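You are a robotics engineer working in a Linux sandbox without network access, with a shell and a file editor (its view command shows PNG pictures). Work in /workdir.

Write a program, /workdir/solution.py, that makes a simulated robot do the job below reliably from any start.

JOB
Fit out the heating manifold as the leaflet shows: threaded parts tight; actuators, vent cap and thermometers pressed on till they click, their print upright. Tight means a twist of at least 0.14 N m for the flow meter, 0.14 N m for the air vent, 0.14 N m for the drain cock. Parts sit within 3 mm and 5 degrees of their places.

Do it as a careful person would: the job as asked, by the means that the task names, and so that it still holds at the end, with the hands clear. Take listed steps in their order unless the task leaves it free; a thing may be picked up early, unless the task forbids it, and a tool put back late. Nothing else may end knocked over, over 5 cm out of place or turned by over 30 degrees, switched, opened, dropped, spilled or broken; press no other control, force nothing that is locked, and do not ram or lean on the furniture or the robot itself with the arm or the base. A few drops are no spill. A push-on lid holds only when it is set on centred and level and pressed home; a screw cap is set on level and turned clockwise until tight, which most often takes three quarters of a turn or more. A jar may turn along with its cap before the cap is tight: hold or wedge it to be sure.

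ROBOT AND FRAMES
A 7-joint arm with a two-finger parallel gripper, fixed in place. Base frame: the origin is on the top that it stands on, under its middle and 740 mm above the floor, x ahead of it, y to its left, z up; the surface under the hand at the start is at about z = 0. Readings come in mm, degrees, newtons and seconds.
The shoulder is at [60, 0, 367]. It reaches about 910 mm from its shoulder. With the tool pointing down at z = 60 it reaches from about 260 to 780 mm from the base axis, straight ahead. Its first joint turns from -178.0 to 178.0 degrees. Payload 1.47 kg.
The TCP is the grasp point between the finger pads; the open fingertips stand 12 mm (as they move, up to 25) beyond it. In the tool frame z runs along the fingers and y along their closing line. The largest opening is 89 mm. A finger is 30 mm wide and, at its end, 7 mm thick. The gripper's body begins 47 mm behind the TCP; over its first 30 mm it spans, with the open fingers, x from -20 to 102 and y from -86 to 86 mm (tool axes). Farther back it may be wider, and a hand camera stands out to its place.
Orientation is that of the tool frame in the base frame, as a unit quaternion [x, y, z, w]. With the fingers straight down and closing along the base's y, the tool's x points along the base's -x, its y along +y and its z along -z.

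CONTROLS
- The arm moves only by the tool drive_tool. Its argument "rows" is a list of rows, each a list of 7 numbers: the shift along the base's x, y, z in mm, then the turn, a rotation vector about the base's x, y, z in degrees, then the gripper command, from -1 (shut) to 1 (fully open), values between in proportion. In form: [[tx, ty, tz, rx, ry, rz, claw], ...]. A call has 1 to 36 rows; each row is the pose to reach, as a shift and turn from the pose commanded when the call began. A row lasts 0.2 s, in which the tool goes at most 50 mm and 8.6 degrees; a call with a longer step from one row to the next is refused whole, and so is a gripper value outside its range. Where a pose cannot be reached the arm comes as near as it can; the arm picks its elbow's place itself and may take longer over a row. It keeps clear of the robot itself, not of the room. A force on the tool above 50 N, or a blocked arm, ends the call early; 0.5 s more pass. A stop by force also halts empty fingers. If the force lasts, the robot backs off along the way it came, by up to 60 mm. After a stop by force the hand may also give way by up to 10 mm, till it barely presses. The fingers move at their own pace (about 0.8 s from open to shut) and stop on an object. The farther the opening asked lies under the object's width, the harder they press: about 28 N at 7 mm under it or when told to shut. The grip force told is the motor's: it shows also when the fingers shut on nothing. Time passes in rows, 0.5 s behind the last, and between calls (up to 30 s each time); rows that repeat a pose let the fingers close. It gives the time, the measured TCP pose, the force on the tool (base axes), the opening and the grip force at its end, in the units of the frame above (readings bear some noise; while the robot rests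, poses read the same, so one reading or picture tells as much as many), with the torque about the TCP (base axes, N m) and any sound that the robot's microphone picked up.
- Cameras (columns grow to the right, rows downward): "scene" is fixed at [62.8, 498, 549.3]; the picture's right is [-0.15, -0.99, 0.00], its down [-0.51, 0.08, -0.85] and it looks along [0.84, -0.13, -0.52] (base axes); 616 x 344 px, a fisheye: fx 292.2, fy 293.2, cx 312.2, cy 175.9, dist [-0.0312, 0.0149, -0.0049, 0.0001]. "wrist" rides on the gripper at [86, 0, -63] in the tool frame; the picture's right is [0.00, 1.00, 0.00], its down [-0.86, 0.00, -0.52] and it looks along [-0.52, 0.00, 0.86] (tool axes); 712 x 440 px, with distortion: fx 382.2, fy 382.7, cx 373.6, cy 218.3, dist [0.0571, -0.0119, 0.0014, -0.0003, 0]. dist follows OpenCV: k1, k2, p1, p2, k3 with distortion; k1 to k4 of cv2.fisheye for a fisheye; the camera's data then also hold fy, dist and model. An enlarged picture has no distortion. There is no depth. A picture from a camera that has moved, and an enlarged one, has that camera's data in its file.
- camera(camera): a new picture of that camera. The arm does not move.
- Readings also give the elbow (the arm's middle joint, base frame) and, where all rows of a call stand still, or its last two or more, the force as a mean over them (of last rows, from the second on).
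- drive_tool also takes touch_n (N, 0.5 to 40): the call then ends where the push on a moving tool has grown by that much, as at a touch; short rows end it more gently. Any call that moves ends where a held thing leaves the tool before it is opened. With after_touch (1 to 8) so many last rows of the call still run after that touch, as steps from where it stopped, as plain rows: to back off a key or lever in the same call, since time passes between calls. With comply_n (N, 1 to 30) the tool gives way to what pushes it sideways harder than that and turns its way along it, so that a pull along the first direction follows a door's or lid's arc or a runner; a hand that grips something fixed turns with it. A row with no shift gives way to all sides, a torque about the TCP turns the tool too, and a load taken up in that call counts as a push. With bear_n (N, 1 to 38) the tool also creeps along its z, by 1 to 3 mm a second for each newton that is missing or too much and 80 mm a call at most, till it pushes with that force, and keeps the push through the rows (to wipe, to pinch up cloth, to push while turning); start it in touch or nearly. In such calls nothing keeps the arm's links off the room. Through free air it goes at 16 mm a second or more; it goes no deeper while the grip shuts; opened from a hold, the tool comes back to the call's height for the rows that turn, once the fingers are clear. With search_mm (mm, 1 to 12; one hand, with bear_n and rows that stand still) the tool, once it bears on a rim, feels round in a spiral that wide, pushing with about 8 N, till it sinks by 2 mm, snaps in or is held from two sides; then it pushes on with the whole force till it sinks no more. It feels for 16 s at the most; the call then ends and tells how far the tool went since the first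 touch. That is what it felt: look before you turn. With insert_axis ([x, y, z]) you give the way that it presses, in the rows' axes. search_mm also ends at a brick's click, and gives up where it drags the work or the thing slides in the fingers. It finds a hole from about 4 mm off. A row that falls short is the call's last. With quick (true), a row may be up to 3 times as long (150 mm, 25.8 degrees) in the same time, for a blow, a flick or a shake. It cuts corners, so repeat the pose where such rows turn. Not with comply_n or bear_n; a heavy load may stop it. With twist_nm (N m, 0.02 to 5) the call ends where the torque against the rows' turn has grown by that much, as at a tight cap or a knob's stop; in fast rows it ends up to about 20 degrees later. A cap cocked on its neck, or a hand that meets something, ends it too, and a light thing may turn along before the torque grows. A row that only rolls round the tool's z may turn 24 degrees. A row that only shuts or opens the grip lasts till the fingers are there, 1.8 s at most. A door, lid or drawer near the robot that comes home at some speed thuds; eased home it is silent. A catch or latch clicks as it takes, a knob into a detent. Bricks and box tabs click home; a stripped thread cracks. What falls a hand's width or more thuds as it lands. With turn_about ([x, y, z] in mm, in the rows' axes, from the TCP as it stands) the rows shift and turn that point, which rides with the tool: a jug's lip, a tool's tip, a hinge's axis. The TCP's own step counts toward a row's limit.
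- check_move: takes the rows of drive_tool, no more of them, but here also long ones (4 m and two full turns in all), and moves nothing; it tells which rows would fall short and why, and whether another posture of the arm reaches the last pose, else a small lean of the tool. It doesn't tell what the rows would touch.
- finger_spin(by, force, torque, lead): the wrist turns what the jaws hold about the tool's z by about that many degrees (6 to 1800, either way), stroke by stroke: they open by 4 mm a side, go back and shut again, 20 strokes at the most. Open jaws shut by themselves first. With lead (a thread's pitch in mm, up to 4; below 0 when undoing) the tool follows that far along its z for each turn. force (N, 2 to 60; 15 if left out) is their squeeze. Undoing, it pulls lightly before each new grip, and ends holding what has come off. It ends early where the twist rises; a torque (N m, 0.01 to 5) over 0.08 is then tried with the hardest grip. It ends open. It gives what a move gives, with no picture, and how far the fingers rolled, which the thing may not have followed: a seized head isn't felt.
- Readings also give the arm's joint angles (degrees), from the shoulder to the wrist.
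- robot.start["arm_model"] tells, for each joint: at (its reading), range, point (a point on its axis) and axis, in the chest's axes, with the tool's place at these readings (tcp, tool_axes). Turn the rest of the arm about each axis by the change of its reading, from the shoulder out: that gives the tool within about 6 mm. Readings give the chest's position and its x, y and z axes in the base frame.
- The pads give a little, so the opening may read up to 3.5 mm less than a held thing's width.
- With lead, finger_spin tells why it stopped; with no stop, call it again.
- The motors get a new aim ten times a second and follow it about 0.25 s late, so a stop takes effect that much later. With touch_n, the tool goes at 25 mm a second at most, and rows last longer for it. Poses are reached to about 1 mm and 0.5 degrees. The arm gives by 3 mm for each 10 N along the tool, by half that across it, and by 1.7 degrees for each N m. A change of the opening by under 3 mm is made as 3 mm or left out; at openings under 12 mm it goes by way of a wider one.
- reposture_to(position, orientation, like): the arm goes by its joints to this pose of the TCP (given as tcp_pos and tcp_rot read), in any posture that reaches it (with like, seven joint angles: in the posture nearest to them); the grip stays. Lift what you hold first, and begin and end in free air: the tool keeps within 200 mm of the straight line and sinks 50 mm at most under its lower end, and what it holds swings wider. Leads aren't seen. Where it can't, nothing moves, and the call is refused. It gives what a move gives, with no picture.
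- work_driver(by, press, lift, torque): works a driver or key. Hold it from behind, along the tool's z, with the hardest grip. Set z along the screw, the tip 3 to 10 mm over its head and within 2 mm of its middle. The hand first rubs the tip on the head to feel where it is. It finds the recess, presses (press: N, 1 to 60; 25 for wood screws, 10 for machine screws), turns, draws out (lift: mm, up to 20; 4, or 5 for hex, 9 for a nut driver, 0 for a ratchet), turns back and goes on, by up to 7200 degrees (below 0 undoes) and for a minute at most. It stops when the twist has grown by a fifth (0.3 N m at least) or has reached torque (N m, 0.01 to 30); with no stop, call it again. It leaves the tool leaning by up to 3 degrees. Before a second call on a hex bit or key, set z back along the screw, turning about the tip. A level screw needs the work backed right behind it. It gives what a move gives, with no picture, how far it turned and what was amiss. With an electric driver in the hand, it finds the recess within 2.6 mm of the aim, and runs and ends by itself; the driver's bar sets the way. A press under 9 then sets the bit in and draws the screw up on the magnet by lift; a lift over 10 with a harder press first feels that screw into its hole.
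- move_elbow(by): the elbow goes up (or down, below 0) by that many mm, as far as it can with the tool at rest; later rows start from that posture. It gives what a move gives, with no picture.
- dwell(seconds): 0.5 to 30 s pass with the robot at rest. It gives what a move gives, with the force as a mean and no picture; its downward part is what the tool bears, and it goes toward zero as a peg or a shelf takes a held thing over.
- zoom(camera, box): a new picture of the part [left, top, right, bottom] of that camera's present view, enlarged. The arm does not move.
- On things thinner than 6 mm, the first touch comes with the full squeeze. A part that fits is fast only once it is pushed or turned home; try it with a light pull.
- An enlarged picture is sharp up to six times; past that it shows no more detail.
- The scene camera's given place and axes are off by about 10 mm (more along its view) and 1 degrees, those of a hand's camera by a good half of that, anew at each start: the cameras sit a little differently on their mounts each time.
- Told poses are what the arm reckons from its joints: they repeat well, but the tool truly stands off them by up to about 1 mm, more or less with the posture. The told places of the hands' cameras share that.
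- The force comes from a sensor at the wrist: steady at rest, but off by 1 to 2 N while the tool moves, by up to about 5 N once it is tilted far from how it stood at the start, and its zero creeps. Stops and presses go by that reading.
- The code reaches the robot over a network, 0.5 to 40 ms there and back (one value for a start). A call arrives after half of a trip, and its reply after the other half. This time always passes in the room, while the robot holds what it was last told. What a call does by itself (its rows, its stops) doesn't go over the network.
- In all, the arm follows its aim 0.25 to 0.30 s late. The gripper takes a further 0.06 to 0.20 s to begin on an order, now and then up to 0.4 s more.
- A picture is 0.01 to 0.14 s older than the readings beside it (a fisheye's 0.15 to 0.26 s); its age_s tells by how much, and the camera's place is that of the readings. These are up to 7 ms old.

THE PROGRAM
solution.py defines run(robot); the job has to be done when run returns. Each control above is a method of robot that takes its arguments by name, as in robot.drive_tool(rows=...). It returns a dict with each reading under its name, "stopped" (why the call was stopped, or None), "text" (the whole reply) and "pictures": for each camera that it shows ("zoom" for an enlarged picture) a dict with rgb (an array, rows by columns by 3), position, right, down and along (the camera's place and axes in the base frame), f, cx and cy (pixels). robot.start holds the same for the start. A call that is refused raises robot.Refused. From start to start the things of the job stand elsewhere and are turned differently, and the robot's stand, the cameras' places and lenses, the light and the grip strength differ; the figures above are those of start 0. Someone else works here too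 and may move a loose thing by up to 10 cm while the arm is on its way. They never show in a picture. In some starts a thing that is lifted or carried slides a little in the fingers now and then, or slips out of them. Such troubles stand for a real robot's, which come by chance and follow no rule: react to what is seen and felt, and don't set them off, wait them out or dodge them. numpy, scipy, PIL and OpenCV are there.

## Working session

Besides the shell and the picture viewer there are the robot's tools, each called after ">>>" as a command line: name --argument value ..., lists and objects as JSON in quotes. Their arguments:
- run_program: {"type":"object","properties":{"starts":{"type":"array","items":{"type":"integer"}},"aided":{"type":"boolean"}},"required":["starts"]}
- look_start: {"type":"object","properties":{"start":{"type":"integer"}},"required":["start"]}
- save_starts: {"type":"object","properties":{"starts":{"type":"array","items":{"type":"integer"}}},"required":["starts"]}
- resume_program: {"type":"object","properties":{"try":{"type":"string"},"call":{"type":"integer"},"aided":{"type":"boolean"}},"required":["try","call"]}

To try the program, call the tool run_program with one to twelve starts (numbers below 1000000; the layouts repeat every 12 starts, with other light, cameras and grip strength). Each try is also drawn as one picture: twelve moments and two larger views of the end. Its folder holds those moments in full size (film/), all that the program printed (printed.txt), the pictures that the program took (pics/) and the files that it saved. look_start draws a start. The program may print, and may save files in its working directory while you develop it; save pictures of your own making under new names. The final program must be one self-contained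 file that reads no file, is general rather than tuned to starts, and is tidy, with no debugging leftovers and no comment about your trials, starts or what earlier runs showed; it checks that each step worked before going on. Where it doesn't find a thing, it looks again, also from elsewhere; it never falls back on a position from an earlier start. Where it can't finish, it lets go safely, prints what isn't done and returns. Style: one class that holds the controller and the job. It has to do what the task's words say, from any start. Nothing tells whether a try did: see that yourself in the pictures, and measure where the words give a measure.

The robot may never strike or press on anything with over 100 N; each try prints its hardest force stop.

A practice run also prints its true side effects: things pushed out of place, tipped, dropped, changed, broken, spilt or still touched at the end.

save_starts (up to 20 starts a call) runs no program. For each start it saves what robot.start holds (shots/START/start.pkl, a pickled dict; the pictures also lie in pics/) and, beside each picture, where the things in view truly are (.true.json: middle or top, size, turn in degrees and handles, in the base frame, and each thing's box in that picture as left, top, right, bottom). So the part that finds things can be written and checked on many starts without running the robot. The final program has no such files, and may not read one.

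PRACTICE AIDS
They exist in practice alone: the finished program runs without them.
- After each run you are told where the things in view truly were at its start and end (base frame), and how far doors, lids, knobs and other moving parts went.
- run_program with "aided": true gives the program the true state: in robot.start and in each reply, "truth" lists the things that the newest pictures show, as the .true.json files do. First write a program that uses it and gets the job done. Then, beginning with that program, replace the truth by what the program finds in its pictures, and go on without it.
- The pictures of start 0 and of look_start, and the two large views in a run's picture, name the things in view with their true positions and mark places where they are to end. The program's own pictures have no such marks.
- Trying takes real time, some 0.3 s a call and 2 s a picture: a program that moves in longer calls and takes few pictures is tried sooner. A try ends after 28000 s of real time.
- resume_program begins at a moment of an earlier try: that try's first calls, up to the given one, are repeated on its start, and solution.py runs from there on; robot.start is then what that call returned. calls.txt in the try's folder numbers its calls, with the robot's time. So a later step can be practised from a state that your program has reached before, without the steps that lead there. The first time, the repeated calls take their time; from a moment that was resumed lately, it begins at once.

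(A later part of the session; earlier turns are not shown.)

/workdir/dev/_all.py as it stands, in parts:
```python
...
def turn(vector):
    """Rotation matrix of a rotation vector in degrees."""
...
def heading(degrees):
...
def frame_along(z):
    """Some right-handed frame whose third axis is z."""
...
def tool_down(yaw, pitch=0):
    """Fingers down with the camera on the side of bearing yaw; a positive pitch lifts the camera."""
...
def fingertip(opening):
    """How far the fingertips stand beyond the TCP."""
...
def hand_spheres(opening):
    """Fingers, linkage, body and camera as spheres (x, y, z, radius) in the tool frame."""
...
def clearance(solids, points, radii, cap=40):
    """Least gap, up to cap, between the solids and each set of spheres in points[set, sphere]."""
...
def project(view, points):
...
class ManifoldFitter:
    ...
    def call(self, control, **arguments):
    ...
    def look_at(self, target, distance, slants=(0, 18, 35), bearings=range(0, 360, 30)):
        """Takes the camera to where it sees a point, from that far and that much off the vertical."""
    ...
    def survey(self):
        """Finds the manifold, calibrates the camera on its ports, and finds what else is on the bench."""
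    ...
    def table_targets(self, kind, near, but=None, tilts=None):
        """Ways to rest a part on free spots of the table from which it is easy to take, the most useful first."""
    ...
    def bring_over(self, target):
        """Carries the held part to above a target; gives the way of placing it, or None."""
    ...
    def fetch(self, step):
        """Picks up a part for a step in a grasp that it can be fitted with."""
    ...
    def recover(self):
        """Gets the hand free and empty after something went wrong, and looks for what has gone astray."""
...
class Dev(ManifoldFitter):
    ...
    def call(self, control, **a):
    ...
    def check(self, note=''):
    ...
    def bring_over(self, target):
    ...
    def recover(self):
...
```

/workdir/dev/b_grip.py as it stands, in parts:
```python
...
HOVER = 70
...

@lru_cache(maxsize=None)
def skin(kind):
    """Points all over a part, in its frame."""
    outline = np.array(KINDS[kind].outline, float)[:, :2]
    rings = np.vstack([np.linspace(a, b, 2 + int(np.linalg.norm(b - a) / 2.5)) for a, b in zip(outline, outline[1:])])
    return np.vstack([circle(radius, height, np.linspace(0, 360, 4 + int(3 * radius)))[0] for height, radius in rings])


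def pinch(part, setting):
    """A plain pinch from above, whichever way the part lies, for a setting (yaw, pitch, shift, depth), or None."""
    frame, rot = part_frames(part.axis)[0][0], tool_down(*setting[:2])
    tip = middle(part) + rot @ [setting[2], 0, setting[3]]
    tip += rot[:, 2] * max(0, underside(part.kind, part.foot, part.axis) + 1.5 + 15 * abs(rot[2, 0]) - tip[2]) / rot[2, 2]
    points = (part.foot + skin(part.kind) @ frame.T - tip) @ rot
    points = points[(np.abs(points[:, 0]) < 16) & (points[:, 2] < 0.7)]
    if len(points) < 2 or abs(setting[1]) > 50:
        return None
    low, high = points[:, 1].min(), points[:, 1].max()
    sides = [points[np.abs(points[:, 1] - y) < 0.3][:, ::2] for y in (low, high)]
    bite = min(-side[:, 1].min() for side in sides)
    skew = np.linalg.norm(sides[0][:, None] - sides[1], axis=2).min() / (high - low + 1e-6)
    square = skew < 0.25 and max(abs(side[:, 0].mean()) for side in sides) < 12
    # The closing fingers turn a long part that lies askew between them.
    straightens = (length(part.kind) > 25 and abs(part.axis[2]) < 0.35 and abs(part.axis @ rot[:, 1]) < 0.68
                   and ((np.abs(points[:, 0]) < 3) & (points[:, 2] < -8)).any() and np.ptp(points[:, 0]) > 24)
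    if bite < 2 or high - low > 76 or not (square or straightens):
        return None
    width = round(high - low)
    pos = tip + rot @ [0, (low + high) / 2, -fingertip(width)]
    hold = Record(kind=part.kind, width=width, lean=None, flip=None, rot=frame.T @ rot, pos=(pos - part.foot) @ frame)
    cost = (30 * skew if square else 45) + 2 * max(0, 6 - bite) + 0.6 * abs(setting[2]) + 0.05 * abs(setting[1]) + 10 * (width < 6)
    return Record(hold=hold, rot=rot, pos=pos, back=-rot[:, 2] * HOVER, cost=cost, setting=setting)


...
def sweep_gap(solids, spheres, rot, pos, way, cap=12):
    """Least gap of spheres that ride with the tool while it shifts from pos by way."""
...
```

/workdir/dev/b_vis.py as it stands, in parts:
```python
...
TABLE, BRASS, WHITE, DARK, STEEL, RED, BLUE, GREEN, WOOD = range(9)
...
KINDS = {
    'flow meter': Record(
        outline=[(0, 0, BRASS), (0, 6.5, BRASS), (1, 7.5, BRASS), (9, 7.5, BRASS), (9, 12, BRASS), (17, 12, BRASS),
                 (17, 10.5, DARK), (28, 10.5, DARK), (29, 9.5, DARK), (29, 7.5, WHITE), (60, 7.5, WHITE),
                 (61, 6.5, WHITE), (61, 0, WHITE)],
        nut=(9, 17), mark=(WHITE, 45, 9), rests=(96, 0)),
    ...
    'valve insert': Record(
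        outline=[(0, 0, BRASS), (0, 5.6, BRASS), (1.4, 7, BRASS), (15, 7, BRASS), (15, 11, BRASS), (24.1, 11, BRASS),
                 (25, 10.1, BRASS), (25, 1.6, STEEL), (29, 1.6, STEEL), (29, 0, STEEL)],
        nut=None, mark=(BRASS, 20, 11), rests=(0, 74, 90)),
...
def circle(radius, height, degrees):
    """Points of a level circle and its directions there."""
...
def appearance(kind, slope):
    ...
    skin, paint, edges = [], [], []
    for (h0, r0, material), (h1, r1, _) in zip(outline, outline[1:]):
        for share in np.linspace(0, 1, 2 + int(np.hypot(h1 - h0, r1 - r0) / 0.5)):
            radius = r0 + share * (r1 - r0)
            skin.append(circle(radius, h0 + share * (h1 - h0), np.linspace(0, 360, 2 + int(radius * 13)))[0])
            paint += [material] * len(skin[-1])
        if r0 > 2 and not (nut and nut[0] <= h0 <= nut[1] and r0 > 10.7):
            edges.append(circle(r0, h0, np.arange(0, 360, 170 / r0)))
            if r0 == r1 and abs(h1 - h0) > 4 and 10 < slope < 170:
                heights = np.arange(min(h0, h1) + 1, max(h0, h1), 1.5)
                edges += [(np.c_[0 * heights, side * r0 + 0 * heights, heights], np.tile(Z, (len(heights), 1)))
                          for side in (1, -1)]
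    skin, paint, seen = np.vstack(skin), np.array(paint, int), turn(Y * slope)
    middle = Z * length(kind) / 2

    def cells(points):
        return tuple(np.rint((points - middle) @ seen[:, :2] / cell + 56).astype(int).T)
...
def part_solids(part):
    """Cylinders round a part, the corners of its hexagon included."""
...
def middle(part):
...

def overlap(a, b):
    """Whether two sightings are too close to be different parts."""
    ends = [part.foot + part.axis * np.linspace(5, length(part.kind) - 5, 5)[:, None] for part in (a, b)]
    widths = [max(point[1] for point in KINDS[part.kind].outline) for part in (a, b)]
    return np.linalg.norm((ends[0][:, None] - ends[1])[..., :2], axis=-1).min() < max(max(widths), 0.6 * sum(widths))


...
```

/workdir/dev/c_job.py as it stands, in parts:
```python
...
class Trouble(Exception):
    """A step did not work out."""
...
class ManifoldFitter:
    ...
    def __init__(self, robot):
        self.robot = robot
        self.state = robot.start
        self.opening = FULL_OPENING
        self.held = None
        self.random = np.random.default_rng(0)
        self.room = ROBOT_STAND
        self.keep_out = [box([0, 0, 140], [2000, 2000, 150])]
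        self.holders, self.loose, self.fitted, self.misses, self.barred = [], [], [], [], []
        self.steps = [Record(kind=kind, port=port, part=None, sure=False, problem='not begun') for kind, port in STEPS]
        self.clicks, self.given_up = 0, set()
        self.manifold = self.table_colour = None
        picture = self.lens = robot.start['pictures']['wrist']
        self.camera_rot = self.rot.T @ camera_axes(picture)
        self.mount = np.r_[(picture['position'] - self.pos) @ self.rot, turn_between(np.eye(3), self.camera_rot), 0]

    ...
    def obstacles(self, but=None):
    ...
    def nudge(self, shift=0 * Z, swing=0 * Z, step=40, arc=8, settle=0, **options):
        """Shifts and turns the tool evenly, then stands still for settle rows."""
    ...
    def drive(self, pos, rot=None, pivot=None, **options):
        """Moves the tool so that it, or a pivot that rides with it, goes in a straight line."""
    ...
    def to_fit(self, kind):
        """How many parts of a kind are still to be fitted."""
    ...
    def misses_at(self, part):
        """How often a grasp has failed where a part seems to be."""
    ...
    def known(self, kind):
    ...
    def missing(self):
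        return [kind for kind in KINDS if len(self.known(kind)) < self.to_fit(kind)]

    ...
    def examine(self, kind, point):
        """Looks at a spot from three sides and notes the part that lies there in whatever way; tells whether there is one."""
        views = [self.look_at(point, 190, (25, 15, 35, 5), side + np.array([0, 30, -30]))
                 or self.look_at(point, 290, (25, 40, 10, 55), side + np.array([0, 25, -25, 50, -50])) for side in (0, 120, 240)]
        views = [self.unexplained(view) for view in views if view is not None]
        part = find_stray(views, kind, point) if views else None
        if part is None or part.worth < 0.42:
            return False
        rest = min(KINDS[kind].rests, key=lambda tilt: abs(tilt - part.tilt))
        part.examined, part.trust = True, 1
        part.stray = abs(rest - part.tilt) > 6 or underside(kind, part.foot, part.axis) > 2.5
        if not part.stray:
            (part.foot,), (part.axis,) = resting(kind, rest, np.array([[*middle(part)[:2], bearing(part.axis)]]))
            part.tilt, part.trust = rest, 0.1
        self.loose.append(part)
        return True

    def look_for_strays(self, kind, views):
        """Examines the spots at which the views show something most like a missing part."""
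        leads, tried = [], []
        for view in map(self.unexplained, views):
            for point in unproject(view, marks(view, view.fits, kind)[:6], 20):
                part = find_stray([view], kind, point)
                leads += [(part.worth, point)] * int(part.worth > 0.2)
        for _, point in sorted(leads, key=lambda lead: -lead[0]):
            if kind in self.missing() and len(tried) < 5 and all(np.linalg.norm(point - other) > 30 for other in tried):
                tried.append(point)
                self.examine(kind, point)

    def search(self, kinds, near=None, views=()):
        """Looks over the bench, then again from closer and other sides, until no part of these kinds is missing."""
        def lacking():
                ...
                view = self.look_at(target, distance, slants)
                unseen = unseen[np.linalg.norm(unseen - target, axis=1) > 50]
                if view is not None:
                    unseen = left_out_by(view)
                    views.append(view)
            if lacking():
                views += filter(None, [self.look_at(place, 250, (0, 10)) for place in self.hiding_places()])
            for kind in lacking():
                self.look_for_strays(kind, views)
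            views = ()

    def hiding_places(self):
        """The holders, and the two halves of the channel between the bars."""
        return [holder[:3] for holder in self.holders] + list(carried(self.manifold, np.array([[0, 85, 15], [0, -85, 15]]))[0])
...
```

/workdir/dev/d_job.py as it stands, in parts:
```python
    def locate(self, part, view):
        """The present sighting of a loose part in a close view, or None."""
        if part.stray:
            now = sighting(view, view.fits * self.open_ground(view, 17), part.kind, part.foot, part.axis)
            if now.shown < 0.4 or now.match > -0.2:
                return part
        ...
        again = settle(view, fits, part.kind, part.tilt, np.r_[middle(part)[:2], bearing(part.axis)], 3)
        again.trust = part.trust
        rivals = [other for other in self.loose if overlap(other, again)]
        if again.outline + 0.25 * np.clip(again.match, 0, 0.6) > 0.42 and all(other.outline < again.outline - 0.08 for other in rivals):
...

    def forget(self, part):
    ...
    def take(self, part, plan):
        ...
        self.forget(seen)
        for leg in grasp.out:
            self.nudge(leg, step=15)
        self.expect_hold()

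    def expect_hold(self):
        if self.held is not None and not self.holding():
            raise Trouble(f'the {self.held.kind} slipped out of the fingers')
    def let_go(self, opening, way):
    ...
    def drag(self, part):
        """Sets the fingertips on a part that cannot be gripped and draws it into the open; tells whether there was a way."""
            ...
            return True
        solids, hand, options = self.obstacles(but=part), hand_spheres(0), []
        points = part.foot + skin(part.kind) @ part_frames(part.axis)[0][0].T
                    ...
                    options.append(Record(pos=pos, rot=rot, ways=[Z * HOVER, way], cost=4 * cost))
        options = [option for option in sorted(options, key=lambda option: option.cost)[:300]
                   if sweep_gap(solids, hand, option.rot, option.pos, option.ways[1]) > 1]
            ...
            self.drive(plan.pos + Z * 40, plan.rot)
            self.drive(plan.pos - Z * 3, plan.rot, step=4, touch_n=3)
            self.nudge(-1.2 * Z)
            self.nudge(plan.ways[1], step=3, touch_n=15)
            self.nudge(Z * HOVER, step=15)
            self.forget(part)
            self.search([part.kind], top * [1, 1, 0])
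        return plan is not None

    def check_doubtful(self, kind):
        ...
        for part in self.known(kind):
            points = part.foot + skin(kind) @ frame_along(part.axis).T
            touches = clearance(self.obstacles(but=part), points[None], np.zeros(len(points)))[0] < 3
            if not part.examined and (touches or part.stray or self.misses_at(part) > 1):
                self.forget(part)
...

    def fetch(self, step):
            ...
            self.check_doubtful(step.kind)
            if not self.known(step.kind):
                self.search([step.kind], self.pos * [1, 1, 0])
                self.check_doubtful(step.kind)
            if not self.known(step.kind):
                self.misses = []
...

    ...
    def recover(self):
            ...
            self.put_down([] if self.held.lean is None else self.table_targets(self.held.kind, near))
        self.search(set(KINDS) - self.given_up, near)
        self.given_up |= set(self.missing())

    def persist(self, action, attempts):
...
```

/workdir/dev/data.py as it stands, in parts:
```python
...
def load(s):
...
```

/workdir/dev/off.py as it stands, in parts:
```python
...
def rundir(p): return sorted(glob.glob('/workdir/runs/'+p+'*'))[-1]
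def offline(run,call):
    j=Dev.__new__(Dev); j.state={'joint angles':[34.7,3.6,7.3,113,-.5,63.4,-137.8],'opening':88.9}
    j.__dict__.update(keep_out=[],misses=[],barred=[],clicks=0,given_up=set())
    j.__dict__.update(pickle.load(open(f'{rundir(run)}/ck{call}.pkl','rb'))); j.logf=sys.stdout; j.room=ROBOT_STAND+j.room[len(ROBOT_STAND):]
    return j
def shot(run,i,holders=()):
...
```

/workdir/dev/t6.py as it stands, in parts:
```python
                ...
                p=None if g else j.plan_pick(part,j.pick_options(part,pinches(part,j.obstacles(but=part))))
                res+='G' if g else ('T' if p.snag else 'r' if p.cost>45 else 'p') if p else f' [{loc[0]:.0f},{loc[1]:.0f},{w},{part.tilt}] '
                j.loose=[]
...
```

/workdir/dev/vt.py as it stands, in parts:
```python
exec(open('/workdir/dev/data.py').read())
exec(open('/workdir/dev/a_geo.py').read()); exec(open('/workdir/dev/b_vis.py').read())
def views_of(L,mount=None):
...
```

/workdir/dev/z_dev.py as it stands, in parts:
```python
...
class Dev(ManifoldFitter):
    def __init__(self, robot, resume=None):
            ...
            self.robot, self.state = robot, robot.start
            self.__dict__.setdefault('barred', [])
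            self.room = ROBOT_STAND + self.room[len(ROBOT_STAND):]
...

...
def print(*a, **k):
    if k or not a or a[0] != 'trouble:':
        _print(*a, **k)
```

```bash
cd /workdir && export OMP_NUM_THREADS=1; sed -i "s/if k or not a or a\[0\] != 'trouble:':/if k or not a or str(a[0]) != 'trouble:':/" dev/z_dev.py; cat > /tmp/d.py <<'P'
exec(open('/workdir/dev/off.py').read())
ims=[]
for run in ('037_start2','037_start1'):
    best={}
    for f in sorted(glob.glob(rundir(run)+'/s[0-9]*.pkl')):
        d=pickle.load(open(f,'rb'))
        for t in d['truth']:
            if 'insert' in t['name'] and t['centre'][2]<5:
                k=tuple(np.round(np.array(t['centre'][:2])/20)); dist=np.linalg.norm(d['place']-t['centre'])
                if k not in best or dist<best[k][0]: best[k]=(dist,int(f[-7:-4]),t)
    for dist,i,t in best.values():
        print(run,i,round(dist),t); v=shot(run,i); c=project(v,np.array([*t['centre'][:2],0.]))
        ims.append(cv2.resize(cv2.getRectSubPix(np.ascontiguousarray(v.rgb[:,:,::-1]),(80,80),tuple(c)),None,fx=4,fy=4,interpolation=cv2.INTER_CUBIC))
cv2.imwrite('v/a.png',np.hstack(ims))
P
python3 /tmp/d.py
```

```text
037_start2 114 464 {'name': 'valve insert', 'centre': [175.0, 180.0, -12.0], 'size': [22.0, 22.0, 29.0], 'yaw': 163.0, 'tilt': 180, 'foot_top_z': [-27.0, 2.0]}
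037_start2 120 475 {'name': 'valve insert', 'centre': [188.0, 227.0, -13.0], 'size': [22.0, 22.0, 29.0], 'yaw': 163.0, 'tilt': 180, 'foot_top_z': [-27.0, 2.0]}
037_start2 137 319 {'name': 'valve insert', 'centre': [218.0, 270.0, -12.0], 'size': [22.0, 22.0, 29.0], 'yaw': 168.0, 'tilt': 180, 'foot_top_z': [-27.0, 2.0]}
037_start2 142 394 {'name': 'valve insert', 'centre': [227.0, 269.0, -13.0], 'size': [22.0, 22.0, 29.0], 'yaw': 168.0, 'tilt': 180, 'foot_top_z': [-27.0, 2.0]}
037_start2 153 278 {'name': 'valve insert', 'centre': [249.0, 270.0, -12.0], 'size': [22.0, 22.0, 29.0], 'yaw': 168.0, 'tilt': 180, 'foot_top_z': [-27.0, 2.0]}
037_start2 161 214 {'name': 'valve insert', 'centre': [269.0, 270.0, -12.0], 'size': [22.0, 22.0, 29.0], 'yaw': 168.0, 'tilt': 180, 'foot_top_z': [-27.0, 2.0]}
037_start2 162 219 {'name': 'valve insert', 'centre': [270.0, 270.0, -13.0], 'size': [22.0, 22.0, 29.0], 'yaw': 168.0, 'tilt': 180, 'foot_top_z': [-27.0, 2.0]}
037_start2 182 476 {'name': 'valve insert', 'centre': [328.0, 270.0, -12.0], 'size': [22.0, 22.0, 29.0], 'yaw': 168.0, 'tilt': 180, 'foot_top_z': [-27.0, 2.0]}
037_start2 180 410 {'name': 'valve insert', 'centre': [325.0, 269.0, -12.0], 'size': [22.0, 22.0, 29.0], 'yaw': 168.0, 'tilt': 180, 'foot_top_z': [-27.0, 2.0]}
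037_start2 192 216 {'name': 'valve insert', 'centre': [349.0, 270.0, -13.0], 'size': [22.0, 22.0, 29.0], 'yaw': 168.0, 'tilt': 180, 'foot_top_z': [-27.0, 2.0]}
037_start2 193 219 {'name': 'valve insert', 'centre': [350.0, 270.0, -12.0], 'size': [22.0, 22.0, 29.0], 'yaw': 168.0, 'tilt': 180, 'foot_top_z': [-27.0, 2.0]}
037_start2 205 351 {'name': 'valve insert', 'centre': [369.0, 294.0, -12.0], 'size': [22.0, 22.0, 29.0], 'yaw': 170.0, 'tilt': 180, 'foot_top_z': [-27.0, 2.0]}
037_start2 211 358 {'name': 'valve insert', 'centre': [371.0, 342.0, -12.0], 'size': [22.0, 22.0, 29.0], 'yaw': 170.0, 'tilt': 180, 'foot_top_z': [-27.0, 2.0]}
037_start2 215 306 {'name': 'valve insert', 'centre': [371.0, 364.0, -12.0], 'size': [22.0, 22.0, 29.0], 'yaw': 170.0, 'tilt': 180, 'foot_top_z': [-27.0, 2.0]}
037_start2 222 331 {'name': 'valve insert', 'centre': [378.0, 429.0, -13.0], 'size': [22.0, 22.0, 29.0], 'yaw': 170.0, 'tilt': 180, 'foot_top_z': [-27.0, 2.0]}
037_start2 225 631 {'name': 'valve insert', 'centre': [381.0, 445.0, -12.0], 'size': [22.0, 22.0, 29.0], 'yaw': 170.0, 'tilt': 180, 'foot_top_z': [-27.0, 2.0]}
037_start2 238 480 {'name': 'valve insert', 'centre': [390.0, 524.0, -13.0], 'size': [22.0, 22.0, 29.0], 'yaw': 169.0, 'tilt': 180, 'foot_top_z': [-27.0, 2.0]}
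037_start2 240 653 {'name': 'valve insert', 'centre': [390.0, 543.0, -12.0], 'size': [22.0, 22.0, 29.0], 'yaw': 169.0, 'tilt': 180, 'foot_top_z': [-27.0, 2.0]}
037_start2 242 276 {'name': 'valve insert', 'centre': [390.0, 556.0, -12.0], 'size': [22.0, 22.0, 29.0], 'yaw': 169.0, 'tilt': 180, 'foot_top_z': [-27.0, 2.0]}
037_start2 345 325 {'name': 'valve insert', 'centre': [509.0, 798.0, -12.0], 'size': [22.0, 22.0, 29.0], 'yaw': 170.0, 'tilt': 180, 'foot_top_z': [-27.0, 2.0]}
037_start2 356 573 {'name': 'valve insert', 'centre': [529.0, 798.0, -12.0], 'size': [22.0, 22.0, 29.0], 'yaw': 170.0, 'tilt': 180, 'foot_top_z': [-27.0, 2.0]}
037_start2 411 467 {'name': 'valve insert', 'centre': [77.0, 369.0, -12.0], 'size': [22.0, 22.0, 29.0], 'yaw': -104.0, 'tilt': 180, 'foot_top_z': [-27.0, 2.0]}
037_start2 414 471 {'name': 'valve insert', 'centre': [61.0, 372.0, -12.0], 'size': [22.0, 22.0, 29.0], 'yaw': -104.0, 'tilt': 180, 'foot_top_z': [-27.0, 2.0]}
037_start2 416 690 {'name': 'valve insert', 'centre': [46.0, 376.0, -13.0], 'size': [22.0, 22.0, 29.0], 'yaw': -104.0, 'tilt': 180, 'foot_top_z': [-27.0, 2.0]}
037_start2 416 503 {'name': 'valve insert', 'centre': [577.0, 795.0, -14.0], 'size': [22.0, 22.0, 29.0], 'yaw': 170.0, 'tilt': 180, 'foot_top_z': [-28.0, 1.0]}
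037_start2 419 435 {'name': 'valve insert', 'centre': [17.0, 384.0, -12.0], 'size': [22.0, 22.0, 29.0], 'yaw': -104.0, 'tilt': 180, 'foot_top_z': [-27.0, 2.0]}
037_start2 421 392 {'name': 'valve insert', 'centre': [7.0, 385.0, -12.0], 'size': [22.0, 22.0, 29.0], 'yaw': -104.0, 'tilt': 180, 'foot_top_z': [-27.0, 2.0]}
037_start2 424 475 {'name': 'valve insert', 'centre': [-21.0, 391.0, -13.0], 'size': [22.0, 22.0, 29.0], 'yaw': -104.0, 'tilt': 180, 'foot_top_z': [-27.0, 2.0]}
037_start2 428 515 {'name': 'valve insert', 'centre': [-48.0, 396.0, -12.0], 'size': [22.0, 22.0, 29.0], 'yaw': -105.0, 'tilt': 180, 'foot_top_z': [-27.0, 2.0]}
037_start2 432 398 {'name': 'valve insert', 'centre': [-68.0, 401.0, -12.0], 'size': [22.0, 22.0, 29.0], 'yaw': -105.0, 'tilt': 180, 'foot_top_z': [-27.0, 2.0]}
037_start2 433 381 {'name': 'valve insert', 'centre': [-74.0, 402.0, -12.0], 'size': [22.0, 22.0, 29.0], 'yaw': -105.0, 'tilt': 180, 'foot_top_z': [-27.0, 2.0]}
037_start2 435 409 {'name': 'valve insert', 'centre': [-92.0, 407.0, -12.0], 'size': [22.0, 22.0, 29.0], 'yaw': -105.0, 'tilt': 180, 'foot_top_z': [-27.0, 2.0]}
037_start2 437 332 {'name': 'valve insert', 'centre': [-110.0, 411.0, -13.0], 'size': [22.0, 22.0, 29.0], 'yaw': -105.0, 'tilt': 180, 'foot_top_z': [-27.0, 2.0]}
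037_start2 443 409 {'name': 'valve insert', 'centre': [598.0, 795.0, -14.0], 'size': [22.0, 22.0, 29.0], 'yaw': 170.0, 'tilt': 180, 'foot_top_z': [-28.0, 1.0]}
037_start2 445 571 {'name': 'valve insert', 'centre': [-109.0, 421.0, -12.0], 'size': [22.0, 22.0, 29.0], 'yaw': -105.0, 'tilt': 180, 'foot_top_z': [-27.0, 2.0]}
037_start2 457 433 {'name': 'valve insert', 'centre': [-111.0, 444.0, -12.0], 'size': [22.0, 22.0, 29.0], 'yaw': -107.0, 'tilt': 180, 'foot_top_z': [-27.0, 2.0]}
037_start2 459 698 {'name': 'valve insert', 'centre': [-109.0, 446.0, -13.0], 'size': [22.0, 22.0, 29.0], 'yaw': -108.0, 'tilt': 180, 'foot_top_z': [-27.0, 2.0]}
037_start2 461 1026 {'name': 'valve insert', 'centre': [613.0, 796.0, -12.0], 'size': [22.0, 22.0, 29.0], 'yaw': 170.0, 'tilt': 180, 'foot_top_z': [-27.0, 2.0]}
037_start2 462 463 {'name': 'valve insert', 'centre': [-109.0, 451.0, -12.0], 'size': [22.0, 22.0, 29.0], 'yaw': -108.0, 'tilt': 180, 'foot_top_z': [-27.0, 2.0]}
037_start2 469 488 {'name': 'valve insert', 'centre': [-111.0, 467.0, -13.0], 'size': [22.0, 22.0, 29.0], 'yaw': -110.0, 'tilt': 180, 'foot_top_z': [-27.0, 2.0]}
037_start2 475 481 {'name': 'valve insert', 'centre': [-112.0, 483.0, -12.0], 'size': [22.0, 22.0, 29.0], 'yaw': -110.0, 'tilt': 180, 'foot_top_z': [-27.0, 2.0]}
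037_start2 486 433 {'name': 'valve insert', 'centre': [-111.0, 509.0, -12.0], 'size': [22.0, 22.0, 29.0], 'yaw': -110.0, 'tilt': 180, 'foot_top_z': [-27.0, 2.0]}
037_start2 481 761 {'name': 'valve insert', 'centre': [-109.0, 496.0, -12.0], 'size': [22.0, 22.0, 29.0], 'yaw': -110.0, 'tilt': 180, 'foot_top_z': [-27.0, 2.0]}
037_start2 496 334 {'name': 'valve insert', 'centre': [-112.0, 526.0, -12.0], 'size': [22.0, 22.0, 29.0], 'yaw': -110.0, 'tilt': 180, 'foot_top_z': [-27.0, 2.0]}
037_start2 488 443 {'name': 'valve insert', 'centre': [-109.0, 513.0, -13.0], 'size': [22.0, 22.0, 29.0], 'yaw': -110.0, 'tilt': 180, 'foot_top_z': [-27.0, 2.0]}
037_start2 502 494 {'name': 'valve insert', 'centre': [-111.0, 539.0, -12.0], 'size': [22.0, 22.0, 29.0], 'yaw': -110.0, 'tilt': 180, 'foot_top_z': [-27.0, 2.0]}
037_start2 499 634 {'name': 'valve insert', 'centre': [-109.0, 534.0, -12.0], 'size': [22.0, 22.0, 29.0], 'yaw': -110.0, 'tilt': 180, 'foot_top_z': [-27.0, 2.0]}
037_start2 513 481 {'name': 'valve insert', 'centre': [-111.0, 567.0, -12.0], 'size': [22.0, 22.0, 29.0], 'yaw': -110.0, 'tilt': 180, 'foot_top_z': [-27.0, 2.0]}
037_start2 514 499 {'name': 'valve insert', 'centre': [-109.0, 569.0, -12.0], 'size': [22.0, 22.0, 29.0], 'yaw': -110.0, 'tilt': 180, 'foot_top_z': [-27.0, 2.0]}
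037_start2 522 673 {'name': 'valve insert', 'centre': [-110.0, 584.0, -12.0], 'size': [22.0, 22.0, 29.0], 'yaw': -110.0, 'tilt': 180, 'foot_top_z': [-27.0, 2.0]}
037_start2 521 814 {'name': 'valve insert', 'centre': [-109.0, 582.0, -13.0], 'size': [22.0, 22.0, 29.0], 'yaw': -110.0, 'tilt': 180, 'foot_top_z': [-27.0, 2.0]}
037_start2 525 679 {'name': 'valve insert', 'centre': [-110.0, 605.0, -12.0], 'size': [22.0, 22.0, 29.0], 'yaw': -110.0, 'tilt': 180, 'foot_top_z': [-27.0, 2.0]}
037_start2 526 943 {'name': 'valve insert', 'centre': [-109.0, 608.0, -13.0], 'size': [22.0, 22.0, 29.0], 'yaw': -110.0, 'tilt': 180, 'foot_top_z': [-28.0, 1.0]}
037_start2 527 888 {'name': 'valve insert', 'centre': [-112.0, 628.0, -12.0], 'size': [22.0, 22.0, 29.0], 'yaw': -110.0, 'tilt': 180, 'foot_top_z': [-27.0, 2.0]}
037_start2 529 912 {'name': 'valve insert', 'centre': [-110.0, 639.0, -12.0], 'size': [22.0, 22.0, 29.0], 'yaw': -110.0, 'tilt': 180, 'foot_top_z': [-27.0, 2.0]}
037_start2 531 342 {'name': 'valve insert', 'centre': [-111.0, 662.0, -12.0], 'size': [22.0, 22.0, 29.0], 'yaw': -110.0, 'tilt': 180, 'foot_top_z': [-27.0, 2.0]}
037_start2 534 500 {'name': 'valve insert', 'centre': [-110.0, 671.0, -12.0], 'size': [22.0, 22.0, 29.0], 'yaw': -110.0, 'tilt': 180, 'foot_top_z': [-27.0, 2.0]}
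037_start2 535 602 {'name': 'valve insert', 'centre': [-109.0, 680.0, -12.0], 'size': [22.0, 22.0, 29.0], 'yaw': -110.0, 'tilt': 180, 'foot_top_z': [-27.0, 2.0]}
037_start2 539 695 {'name': 'valve insert', 'centre': [-110.0, 700.0, -12.0], 'size': [22.0, 22.0, 29.0], 'yaw': -110.0, 'tilt': 180, 'foot_top_z': [-27.0, 2.0]}
037_start2 542 420 {'name': 'valve insert', 'centre': [-111.0, 723.0, -12.0], 'size': [22.0, 22.0, 29.0], 'yaw': -110.0, 'tilt': 180, 'foot_top_z': [-27.0, 2.0]}
037_start2 543 434 {'name': 'valve insert', 'centre': [-110.0, 735.0, -12.0], 'size': [22.0, 22.0, 29.0], 'yaw': -110.0, 'tilt': 180, 'foot_top_z': [-27.0, 2.0]}
037_start2 547 720 {'name': 'valve insert', 'centre': [-111.0, 754.0, -12.0], 'size': [22.0, 22.0, 29.0], 'yaw': -110.0, 'tilt': 180, 'foot_top_z': [-27.0, 2.0]}
037_start1 121 456 {'name': 'valve insert', 'centre': [62.0, -463.0, -13.0], 'size': [22.0, 22.0, 29.0], 'yaw': -5.0, 'tilt': 180, 'foot_top_z': [-27.0, 2.0]}
037_start1 123 494 {'name': 'valve insert', 'centre': [61.0, -482.0, -13.0], 'size': [22.0, 22.0, 29.0], 'yaw': -5.0, 'tilt': 180, 'foot_top_z': [-27.0, 2.0]}
037_start1 125 607 {'name': 'valve insert', 'centre': [61.0, -494.0, -12.0], 'size': [22.0, 22.0, 29.0], 'yaw': -5.0, 'tilt': 180, 'foot_top_z': [-27.0, 2.0]}
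037_start1 127 429 {'name': 'valve insert', 'centre': [61.0, -512.0, -12.0], 'size': [22.0, 22.0, 29.0], 'yaw': -5.0, 'tilt': 180, 'foot_top_z': [-27.0, 2.0]}
037_start1 131 363 {'name': 'valve insert', 'centre': [62.0, -538.0, -12.0], 'size': [22.0, 22.0, 29.0], 'yaw': -5.0, 'tilt': 180, 'foot_top_z': [-27.0, 2.0]}
037_start1 134 430 {'name': 'valve insert', 'centre': [60.0, -576.0, -12.0], 'size': [22.0, 22.0, 29.0], 'yaw': -5.0, 'tilt': 180, 'foot_top_z': [-27.0, 2.0]}
037_start1 137 470 {'name': 'valve insert', 'centre': [61.0, -598.0, -13.0], 'size': [22.0, 22.0, 29.0], 'yaw': -5.0, 'tilt': 180, 'foot_top_z': [-27.0, 2.0]}
037_start1 140 459 {'name': 'valve insert', 'centre': [62.0, -626.0, -12.0], 'size': [22.0, 22.0, 29.0], 'yaw': -5.0, 'tilt': 180, 'foot_top_z': [-27.0, 2.0]}
037_start1 143 590 {'name': 'valve insert', 'centre': [61.0, -644.0, -12.0], 'size': [22.0, 22.0, 29.0], 'yaw': -5.0, 'tilt': 180, 'foot_top_z': [-27.0, 2.0]}
037_start1 147 363 {'name': 'valve insert', 'centre': [61.0, -667.0, -12.0], 'size': [22.0, 22.0, 29.0], 'yaw': -5.0, 'tilt': 180, 'foot_top_z': [-27.0, 2.0]}
037_start1 149 348 {'name': 'valve insert', 'centre': [62.0, -674.0, -13.0], 'size': [22.0, 22.0, 29.0], 'yaw': -5.0, 'tilt': 180, 'foot_top_z': [-27.0, 2.0]}
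037_start1 154 462 {'name': 'valve insert', 'centre': [60.0, -700.0, -13.0], 'size': [22.0, 22.0, 29.0], 'yaw': -6.0, 'tilt': 180, 'foot_top_z': [-27.0, 2.0]}
037_start1 157 779 {'name': 'valve insert', 'centre': [60.0, -722.0, -13.0], 'size': [22.0, 22.0, 29.0], 'yaw': -6.0, 'tilt': 180, 'foot_top_z': [-27.0, 2.0]}
037_start1 160 518 {'name': 'valve insert', 'centre': [58.0, -742.0, -12.0], 'size': [22.0, 22.0, 29.0], 'yaw': -6.0, 'tilt': 180, 'foot_top_z': [-27.0, 2.0]}
037_start1 162 652 {'name': 'valve insert', 'centre': [59.0, -752.0, -12.0], 'size': [22.0, 22.0, 29.0], 'yaw': -6.0, 'tilt': 180, 'foot_top_z': [-27.0, 2.0]}
037_start1 165 534 {'name': 'valve insert', 'centre': [76.0, -779.0, -12.0], 'size': [22.0, 22.0, 29.0], 'yaw': -5.0, 'tilt': 180, 'foot_top_z': [-27.0, 2.0]}
037_start1 167 571 {'name': 'valve insert', 'centre': [87.0, -790.0, -13.0], 'size': [22.0, 22.0, 29.0], 'yaw': -4.0, 'tilt': 180, 'foot_top_z': [-27.0, 2.0]}
037_start1 173 696 {'name': 'valve insert', 'centre': [105.0, -807.0, -12.0], 'size': [22.0, 22.0, 29.0], 'yaw': -4.0, 'tilt': 180, 'foot_top_z': [-27.0, 2.0]}
037_start1 175 664 {'name': 'valve insert', 'centre': [112.0, -815.0, -12.0], 'size': [22.0, 22.0, 29.0], 'yaw': -4.0, 'tilt': 180, 'foot_top_z': [-27.0, 2.0]}
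037_start1 268 330 {'name': 'valve insert', 'centre': [124.0, -845.0, -4.0], 'size': [22.0, 22.0, 29.0], 'yaw': -45.0, 'tilt': 90, 'foot_top_z': [-16.0, 8.0]}
037_start1 181 606 {'name': 'valve insert', 'centre': [95.0, 169.0, -13.0], 'size': [22.0, 22.0, 29.0], 'yaw': -129.0, 'tilt': 180, 'foot_top_z': [-27.0, 2.0]}
037_start1 207 571 {'name': 'valve insert', 'centre': [27.0, 185.0, -12.0], 'size': [22.0, 22.0, 29.0], 'yaw': -126.0, 'tilt': 180, 'foot_top_z': [-27.0, 2.0]}
037_start1 229 413 {'name': 'valve insert', 'centre': [4.0, 158.0, -13.0], 'size': [22.0, 22.0, 29.0], 'yaw': -125.0, 'tilt': 180, 'foot_top_z': [-27.0, 2.0]}
```

View /workdir/v/a.png

```text
read_image /workdir/v/a.png failed: ret.returncode=1, ret.stderr=b'convert: the picture is 27200x320 pixels; each side may be at most 4096\n'
```

```bash
cd /workdir && export OMP_NUM_THREADS=1; cat dev/drops.py dev/e9.py; python3 - <<'P'
import pickle,glob
for f in glob.glob('/workdir/runs/036*/drops.pkl'):
    print(f[-22:-10],[(d[0][-6:],d[1] and (d[1]['centre'][2],d[1]['tilt'])) for d in pickle.load(open(f,'rb')) if 'insert' in d[0] or 'cap' in d[0]])
P
```

```text
exec(open('/workdir/dev/off.py').read())
import re
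def samples():
    n=0
    for run in ('036_start12','036_start16','036_start13'):
        j=offline(run,int(re.search(r'CHECK (\d+) surveyed',open(rundir(run)+'/log.txt').read())[1])); j.loose=[]
        for kind,t,first,mid,last in pickle.load(open(rundir(run)+'/drops.pkl','rb')):
            yield n,run,j,kind,t,mid-1,range(mid,last+1); n+=1


def run(robot):
    j = Dev(robot); j.survey(); rng = np.random.default_rng(int(abs(j.manifold[1] + 7 * j.mount[0] * 100)))
    out = []; seen = []; j.check('surveyed')
    for step in [j.steps[k] for k in rng.permutation(17)]:
        try:
            parts = j.known(step.kind)
            plans = [(p, j.plan_pick(p, j.pick_options(p, grasps(p, LEANS)))) for p in parts]
            plans = [(p, pl) for p, pl in plans if pl]
            if not plans: continue
            j.take(*min(plans, key=lambda x: x[1].total))
            others = [middle(p) for p in j.loose if p.kind == step.kind] + [c for k, c in seen if k == step.kind]
            for _ in range(12):
                mode = rng.choice(['holder', 'holder', 'edge', 'edge', 'bars', 'bars', 'side'])
                h = j.holders[rng.integers(len(j.holders))]
                if mode == 'holder': at = h[:3] + h[3:12].reshape(3, 3) @ np.r_[rng.uniform(-.7, .7, 2) * h[12:14], 28]
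                elif mode == 'edge':
                    e = rng.uniform(-1, 1, 2); e /= np.abs(e).max(); at = h[:3] + h[3:12].reshape(3, 3) @ np.r_[e * h[12:14], 28]
                elif mode == 'bars': at = carried(j.manifold, np.array([[rng.uniform(-55, 55), rng.uniform(-150, 150), 100]]))[0, 0]
                else: at = carried(j.manifold, np.array([[rng.choice([-88, 88]), rng.choice([-90, 90]) + rng.uniform(-25, 25), 60]]))[0, 0]
                if any(np.linalg.norm((at - c)[:2]) < 45 for _, c in seen): continue
                axes = [Z] if rng.random() < .5 else [heading(b) for b in range(0, 360, 45)]
                target = Record(poses=[(f, at + Z * 15 * (a[2] < .5)) for a in axes for f, _ in part_frames(a)], rise=15)
                if j.plan_place(j.held, target, j.joints) and j.bring_over(target): break
            j.held = None; j.set_fingers(88); j.call('dwell', seconds=2); j.nudge(Z * 60)
            first = j.shots + 1; T = []
            for b in (0, 1):
                if T: break
                v = j.look_at(at * [1, 1, 0] + Z * 12, 300, (0, 18, 35), range(180 * b, 180 * b + 360 - 180 * b, 30)) or j.snap()
                T = [t for t in j.last_truth if step.kind in t['name'] and all(np.linalg.norm(np.array(t['centre']) - c) > 8 for c in others)]
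            if not T:
                j.log('DROP', step.kind, at, 'LOST'); continue
            t = min(T, key=lambda t: np.linalg.norm(np.array(t['centre']) - at)); c = np.array(t['centre'], float)
            local = turn(-Z * j.manifold[2]) @ (c - j.manifold * [1, 1, 0])
            j.log('DROP', step.kind, mode, at, 'to', c, 'local', local, 'tilt', t['tilt'])
            seen.append((step.kind, c)); mid = j.shots + 1
            for b in (0, 120, 240): j.look_at(c + Z * 8, 190, (25, 15, 35, 5), range(b - 30, b + 31, 30))
            j.room = j.room + [cylinder(c, Z, -10, 15, 18)]
            out.append((step.kind, t, first, mid, j.shots)); pickle.dump(out, open('drops.pkl', 'wb'))
        except (Trouble, robot.Refused) as e:
            j.log('TROUBLE', e); j.held = None; j.set_fingers(88); j.nudge(Z * 50)
/036_start12 [('insert', (10.0, 74)), ('nt cap', (23.0, 0)), ('insert', (27.0, 0))]
/036_start13 [('nt cap', (8.0, 90)), ('insert', (10.0, 74)), ('insert', (10.0, 74))]
/036_start16 [('insert', (22.0, 74)), ('insert', (10.0, 75))]
```

```bash
cd /workdir && python3 - <<'P'
b=open('dev/b_vis.py').read()
b=b.replace('''(1.4, 7, BRASS), (15, 7, BRASS), (15, 11, BRASS), (24.1, 11, BRASS),
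                 (25, 10.1, BRASS),''','''(1.4, 7, BRASS), (3, 7, BRASS), (4.5, 7, BRASS), (9.6, 7, BRASS),
                 (11.1, 7, BRASS), (15, 7, BRASS), (15, 11, BRASS), (24.1, 11, BRASS), (25, 10.1, BRASS),
                ''')
b=b.replace("abs(h1 - h0) > 4 and","abs(h1 - h0) > 3.5 and")
b=b.replace('''    """Whether two sightings are too close to be different parts."""
''','''    """Whether two sightings are too close to be different parts."""
    if a.kind != b.kind and (a.examined or b.examined):
        return min(gap_to(part_solids(one), other) for one, other in ((a, b), (b, a))) < -4
''')
b=b.replace('''def overlap(a, b):''','''@lru_cache(maxsize=None)
def skin(kind):
    """Points all over a part, in its frame."""
    outline = np.array(KINDS[kind].outline, float)[:, :2]
    rings = np.vstack([np.linspace(a, b, 2 + int(np.linalg.norm(b - a) / 2.5)) for a, b in zip(outline, outline[1:])])
    return np.vstack([circle(radius, height, np.linspace(0, 360, 4 + int(3 * radius)))[0] for height, radius in rings])


def surface(part):
    return part.foot + skin(part.kind) @ frame_along(part.axis).T


def gap_to(solids, part):
    return clearance(solids, surface(part)[None], np.zeros(1))[0]


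def overlap(a, b):''')
open('dev/b_vis.py','w').write(b)
g=open('dev/b_grip.py').read()
g=g[:g.index("@lru_cache(maxsize=None)\ndef skin")]+g[g.index("def pinch(part, setting)"):]
g=g.replace("points = (part.foot + skin(part.kind) @ frame.T - tip) @ rot","points = (surface(part) - tip) @ rot")
open('dev/b_grip.py','w').write(g)

c=open('dev/c_job.py').read()
c=c.replace("self.holders, self.loose, self.fitted, self.misses, self.barred = [], [], [], [], []","self.holders, self.loose, self.fitted = [], [], []\n        self.misses, self.blanks, self.barred = [], [], []")
c=c.replace("self.clicks, self.given_up = 0, set()","self.clicks, self.lost = 0, dict.fromkeys(KINDS, 0)")
c=c.replace("if len(self.known(kind)) < self.to_fit(kind)]","if len(self.known(kind)) + self.lost[kind] < self.to_fit(kind)]")
c=c.replace('''        if part is None or part.worth < 0.42:
            return False''','''        if part is None or part.worth < 0.42:
            self.blanks.append(point)
            return False''')
c=c.replace('''                leads += [(part.worth, point)] * int(part.worth > 0.2)''','''                before = sum(np.linalg.norm(point - blank) < 15 for blank in self.blanks)
                leads += [(part.worth - before, point)] * int(part.worth > 0.2 and before < 2)''')
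c=c.replace('''                self.look_for_strays(kind, views)
            views = ()
''','''                self.look_for_strays(kind, views)
            views = ()
        for kind in lacking():
            self.lost[kind] = self.to_fit(kind) - len(self.known(kind))
''')
open('dev/c_job.py','w').write(c)

d=open('dev/d_job.py').read()
d=d.replace("        again.trust = part.trust\n","        again.trust, again.examined = part.trust, part.examined\n")
d=d.replace('''        for leg in grasp.out:
            self.nudge(leg, step=15)
        self.expect_hold()
''','''        for leg in grasp.out:
            if self.nudge(leg, step=15, **({'touch_n': 18} if grasp.hold.lean is None else {}))['stopped']:
                self.let_go(grasp.opening, grasp.back)
                raise Trouble(f'the {part.kind} is caught on something')
        self.expect_hold()
''')
old=d[d.index("        solids, hand, options = self.obstacles(but=part), hand_spheres(0), []"):d.index("        options = [option for option in sorted(options, key=lambda option: option.cost)[:300]")]
new='''        solids, hand, points, options = self.obstacles(but=part), hand_spheres(0), surface(part), []
        ways = [heading(way) * far for far in (16, 32, 60, 90) for way in self.manifold[2] + np.arange(0, 360, 30)]
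        ways = [(way, clearance(solids, (middle(part) * [1, 1, 0] + way + 38 * Z)[None, None], np.zeros(1), 45)[0])
                for way in ways if sweep_gap(solids, np.c_[points[::9], 0 * points[::9, 0]], np.eye(3), 0.1 * way + Z, 0.9 * way) > 0]
        for yaw in self.manifold[2] + np.arange(0, 360, 30):
            rot = tool_down(yaw)
            for shift in np.mgrid[-24:25:6, -12:13:3, 0:1].reshape(3, -1).T:
                under = points[(np.abs((points - middle(part)) @ rot - shift)[:, :2] < (13, 6)).all(1)]
                if len(under) < 20 or under[:, 2].max() < points[:, 2].max() - 8:
                    continue
                pos = (middle(part) + rot @ shift) * [1, 1, 0] + Z * (under[:, 2].max() + fingertip(0))
                gap = sweep_gap(solids, hand, rot, pos - 2 * Z, Z * HOVER, 4)
                for way, room in ways if gap > 1 else ():
                    cost = 0.05 * np.linalg.norm(way) + 0.3 * np.linalg.norm(shift) - room - 3 * gap
                    cost += points[:, 2].max() - under[:, 2].max() + 3 * self.misses_at(part) * self.random.random()
                    options.append(Record(pos=pos, rot=rot, ways=[Z * HOVER, way], cost=4 * cost))
'''
d=d.replace(old,new)
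d=d.replace('''            self.drive(plan.pos - Z * 3, plan.rot, step=4, touch_n=3)
            self.nudge(-1.2 * Z)
            self.nudge(plan.ways[1], step=3, touch_n=15)
            self.nudge(Z * HOVER, step=15)
            self.forget(part)
            self.search([part.kind], top * [1, 1, 0])
''','''            self.drive(plan.pos - Z * 10, plan.rot, step=3, touch_n=3)
            self.nudge(-1.2 * Z)
            self.nudge(plan.ways[1], step=2, touch_n=10)
            self.nudge(Z * HOVER, step=15, touch_n=15)
            self.forget(part)
            self.search([part.kind], middle(part) * [1, 1, 0])
''')
d=d.replace('''            points = part.foot + skin(kind) @ frame_along(part.axis).T
            touches = clearance(self.obstacles(but=part), points[None], np.zeros(len(points)))[0] < 3
''','''            touches = gap_to(self.obstacles(but=part), part) < 3
''')
d=d.replace('''            if not self.known(step.kind):
                self.search([step.kind], self.pos * [1, 1, 0])
''','''            if not self.known(step.kind):
                self.lost[step.kind] = 0
                self.search([step.kind], self.pos * [1, 1, 0])
''')
d=d.replace('''        self.search(set(KINDS) - self.given_up, near)
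        self.given_up |= set(self.missing())
''','''        self.search(KINDS, near)
''')
open('dev/d_job.py','w').write(d)
o=open('dev/off.py').read()
o=o.replace("given_up=set())","blanks=[],lost=dict.fromkeys(KINDS,0))")
open('dev/off.py','w').write(o)
z=open('dev/z_dev.py').read()
z=z.replace("self.__dict__.setdefault('barred', [])","self.__dict__.setdefault('blanks', []); self.__dict__.setdefault('lost', dict.fromkeys(KINDS, 0))")
open('dev/z_dev.py','w').write(z)
t=open('dev/t6.py').read()
t=t.replace("                res+='G'","""                dr=''
                if not g and not p:
                    j.look_at=j.snap=lambda *a:1; j.locate=lambda p,v:p; j.drive=j.search=j.ready_fingers=lambda *a,**k:0; j.travel=lambda q:1; W=[]; j.nudge=lambda w,**k: W.append(w)
                    t0=time.time(); dr=(W[1]@turn(Z*j.manifold[2]))[:2].round() if Dev.drag(j,part) else 'NO'; dr=f'{dr}{time.time()-t0:.0f}s'
                res+='G'""").replace("{part.tilt}] '","{part.tilt}]{dr} '")
open('dev/t6.py','w').write(t)
P
export OMP_NUM_THREADS=1; python3 dev/t6.py in 1,4,8,10,16 > /tmp/p1.txt 2>&1 & python3 dev/t6.py out 1,4,8,10; wait; echo; cat /tmp/p1.txt
```

```text
flow meter prppGGrG [74,-42,69,96][60.  0.]1s rp [-71,46,170,96]NO1s GGGp [-83,-18,105,96]NO1s G [-81,58,12,96][ -0. -16.]1s GT [-76,-122,154,96]NO1s Tp
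lock ring GrpG [-80,20,165,90][-52.  30.]1s p [-89,12,78,0]NO1s pGG [-90,29,74,0]NO1s  [-87,-24,0,90]NO1s  [-87,43,42,90][-52.  30.]1s  [-66,-126,138,0]NO1s ppGp [-93,-19,155,90]NO1s GG [-74,-54,172,0]NO1s pG
vent cap Gp [-79,-68,93,0]NO1s  [-65,127,152,0]NO1s p [63,-24,102,0]NO1s  [-64,-16,142,180]NO1s p [-71,-117,132,0]NO1s GG [-69,3,4,0]NO1s p [-86,6,49,0]NO1s  [-58,-23,145,90]NO1s p [-64,12,168,90]NO1s rrpG [-88,-50,36,180]NO1s p [60,40,139,0]NO1s 
valve insert GGGpG [-77,45,134,74][-52.  30.]1s pr [-98,-127,114,0]NO1s  [-86,-65,154,90]NO1s G [-95,-20,128,74]NO1s rGGG [69,159,132,74][60.  0.]1s r [-79,-57,5,90]NO1s Gr [-97,-124,37,90]NO1s Gr

flow meter pTpppp [-20,-22,114,96][14. -8.]1s ppTTTT [16,29,54,96][-16.  -0.]1s Tpp [15,1,75,96][ 0. 32.]1s TTTTTT
lock ring G [6,-22,109,90][ -8. -14.]2s Gpp [26,48,96,0]NO1s  [-2,-27,61,90][-8. 14.]2s ppppGpGrT [8,43,42,90][ -8. -14.]1s prpG [8,15,41,90][-8. 14.]1s pG
vent cap  [29,-42,104,180]NO1s  [22,-17,158,0][-16.   0.]1s rp [-8,-53,6,90][ 0. 16.]1s pprrr [15,-44,162,180][-8. 14.]2s p [12,-68,47,0][ 0. 32.]1s r [-15,-128,134,0]NO1s  [-1,-126,78,0]NO1s r [10,31,78,90][-16.  -0.]1s Gprrp [8,1,55,0][ -0. -32.]1s 
valve insert rpppGpG [4,-23,48,74][ -8. -14.]2s  [14,47,162,0][ -8. -14.]2s GppGGpGpGprrrpp
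red thermometer pTpTppG [-4,-47,117,90][-0. 16.]2s  [-6,12,71,90][-0. 16.]2s r [-3,-148,61,44][  0. -32.]2s ppprrpGT [3,125,94,90][-0. 90.]1s prG [-3,-14,98,90][ -0. -16.]2s 
```

```bash
cd /workdir && cat > dev/e11.py <<'P'


def run(robot):
    j = Dev(robot); j.survey(); j.check('surveyed'); step = j.steps[9]
    for h in (25, 40, 40, 55, 55, 70, 70, 85, 85, 100, 100, 120, 120):
        try:
            j.fetch(step)
            t = next(j.table_targets('valve insert', j.pos * [1, 1, 0])); t.rise = h
            place = j.bring_over(t)
            j.call('drive_tool', rows=[[15 * k, 0, 0, 0, 0, 0, -1 if k < 2 else -0.3] for k in range(1, 6)])
            j.call('dwell', seconds=2); j.held = None; at = j.pos * [1, 1, 0]
            j.look_at(at, 300)
            T = min([t for t in j.last_truth if 'insert' in t['name']], key=lambda t: np.linalg.norm(t['centre'] - at), default=None)
            print('DROP', h, T and (T['centre'], T['tilt'], round(np.linalg.norm(T['centre'] - at))))
            if T and T['centre'][2] < 0:
                j.lost['valve insert'] += 1
                if j.lost['valve insert'] == 3: break
            j.recover()
        except (Trouble, robot.Refused) as e:
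            print('TROUBLE', e); j.recover()
P
./m e11
```

```text
(no output)
```

>>> run_program --starts '[12]' --aided true

```text
start 12: the program ran to its end; ended at 571 s after 359 calls; force stops 0; side effects: none; picture: runs/038_start12/film.png
truly, at the start (base frame, mm): lock ring middle [566.0, 417.0, 7.0], turned -12.0 degrees; valve insert middle [329.0, 147.0, 15.0], turned 22.0 degrees; lock ring middle [320.0, 212.0, 7.0], turned -158.0 degrees; valve insert middle [291.0, -116.0, 15.0], turned 86.0 degrees; lock ring middle [672.0, 67.0, 7.0], turned 129.0 degrees; valve insert middle [134.0, -345.0, 15.0], turned -1.0 degrees; flow meter middle [467.0, 241.0, 11.0], turned 13.0 degrees; valve actuator middle [351.0, -157.0, 20.0], turned -147.0 degrees; flow meter middle [349.0, 351.0, 11.0], turned -56.0 degrees; valve actuator middle [12.0, -241.0, 20.0], turned -67.0 degrees; flow meter middle [592.0, 62.0, 11.0], turned 97.0 degrees; valve actuator middle [325.0, -241.0, 20.0], turned -59.0 degrees; red thermometer middle [404.0, 37.0, 15.0], turned 21.0 degrees; blue thermometer middle [190.0, -308.0, 15.0], turned -145.0 degrees; air vent middle [549.0, 156.0, 17.0], turned -50.0 degrees; drain cock middle [436.0, 429.0, 14.0], turned 170.0 degrees
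truly, at the end (base frame, mm): lock ring middle [566.0, 417.0, 7.0], turned -12.0 degrees; valve insert middle [340.0, -333.0, -12.0], turned 3.0 degrees; lock ring middle [320.0, 212.0, 7.0], turned -158.0 degrees; valve insert middle [-120.0, -299.0, -12.0], turned -80.0 degrees; flow meter middle [467.0, 241.0, 11.0], turned 13.0 degrees; valve actuator middle [351.0, -157.0, 20.0], turned -147.0 degrees; flow meter middle [349.0, 351.0, 11.0], turned -56.0 degrees; valve actuator middle [12.0, -241.0, 20.0], turned -67.0 degrees; valve actuator middle [325.0, -241.0, 20.0], turned -59.0 degrees; red thermometer middle [404.0, 37.0, 15.0], turned 21.0 degrees; blue thermometer middle [190.0, -308.0, 15.0], turned -145.0 degrees; drain cock middle [436.0, 429.0, 14.0], turned 170.0 degrees; sleeve box middle [290.0, -574.0, 25.0], turned -139.0 degrees; insert holder middle [160.0, -160.0, 8.0], turned -135.0 degrees; leaflet middle [612.0, -185.0, 133.0], turned -134.0 degrees
DROP 25 ([310.0, -389.0, 11.0], 90, 83)
DROP 40 ([310.0, -389.0, 11.0], 90, 94)
TROUBLE the valve insert needs another grasp
DROP 55 ([201.0, -391.0, -13.0], 180, 34)
DROP 55 ([280.0, -395.0, 10.0], 74, 88)
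TROUBLE the valve insert needs another grasp
DROP 70 ([357.0, -367.0, 10.0], 74, 27)
TROUBLE the valve insert needs another grasp
DROP 85 ([444.0, -353.0, 10.0], 74, 13)
TROUBLE the valve insert needs another grasp
DROP 100 ([340.0, -333.0, -12.0], 180, 64)
```

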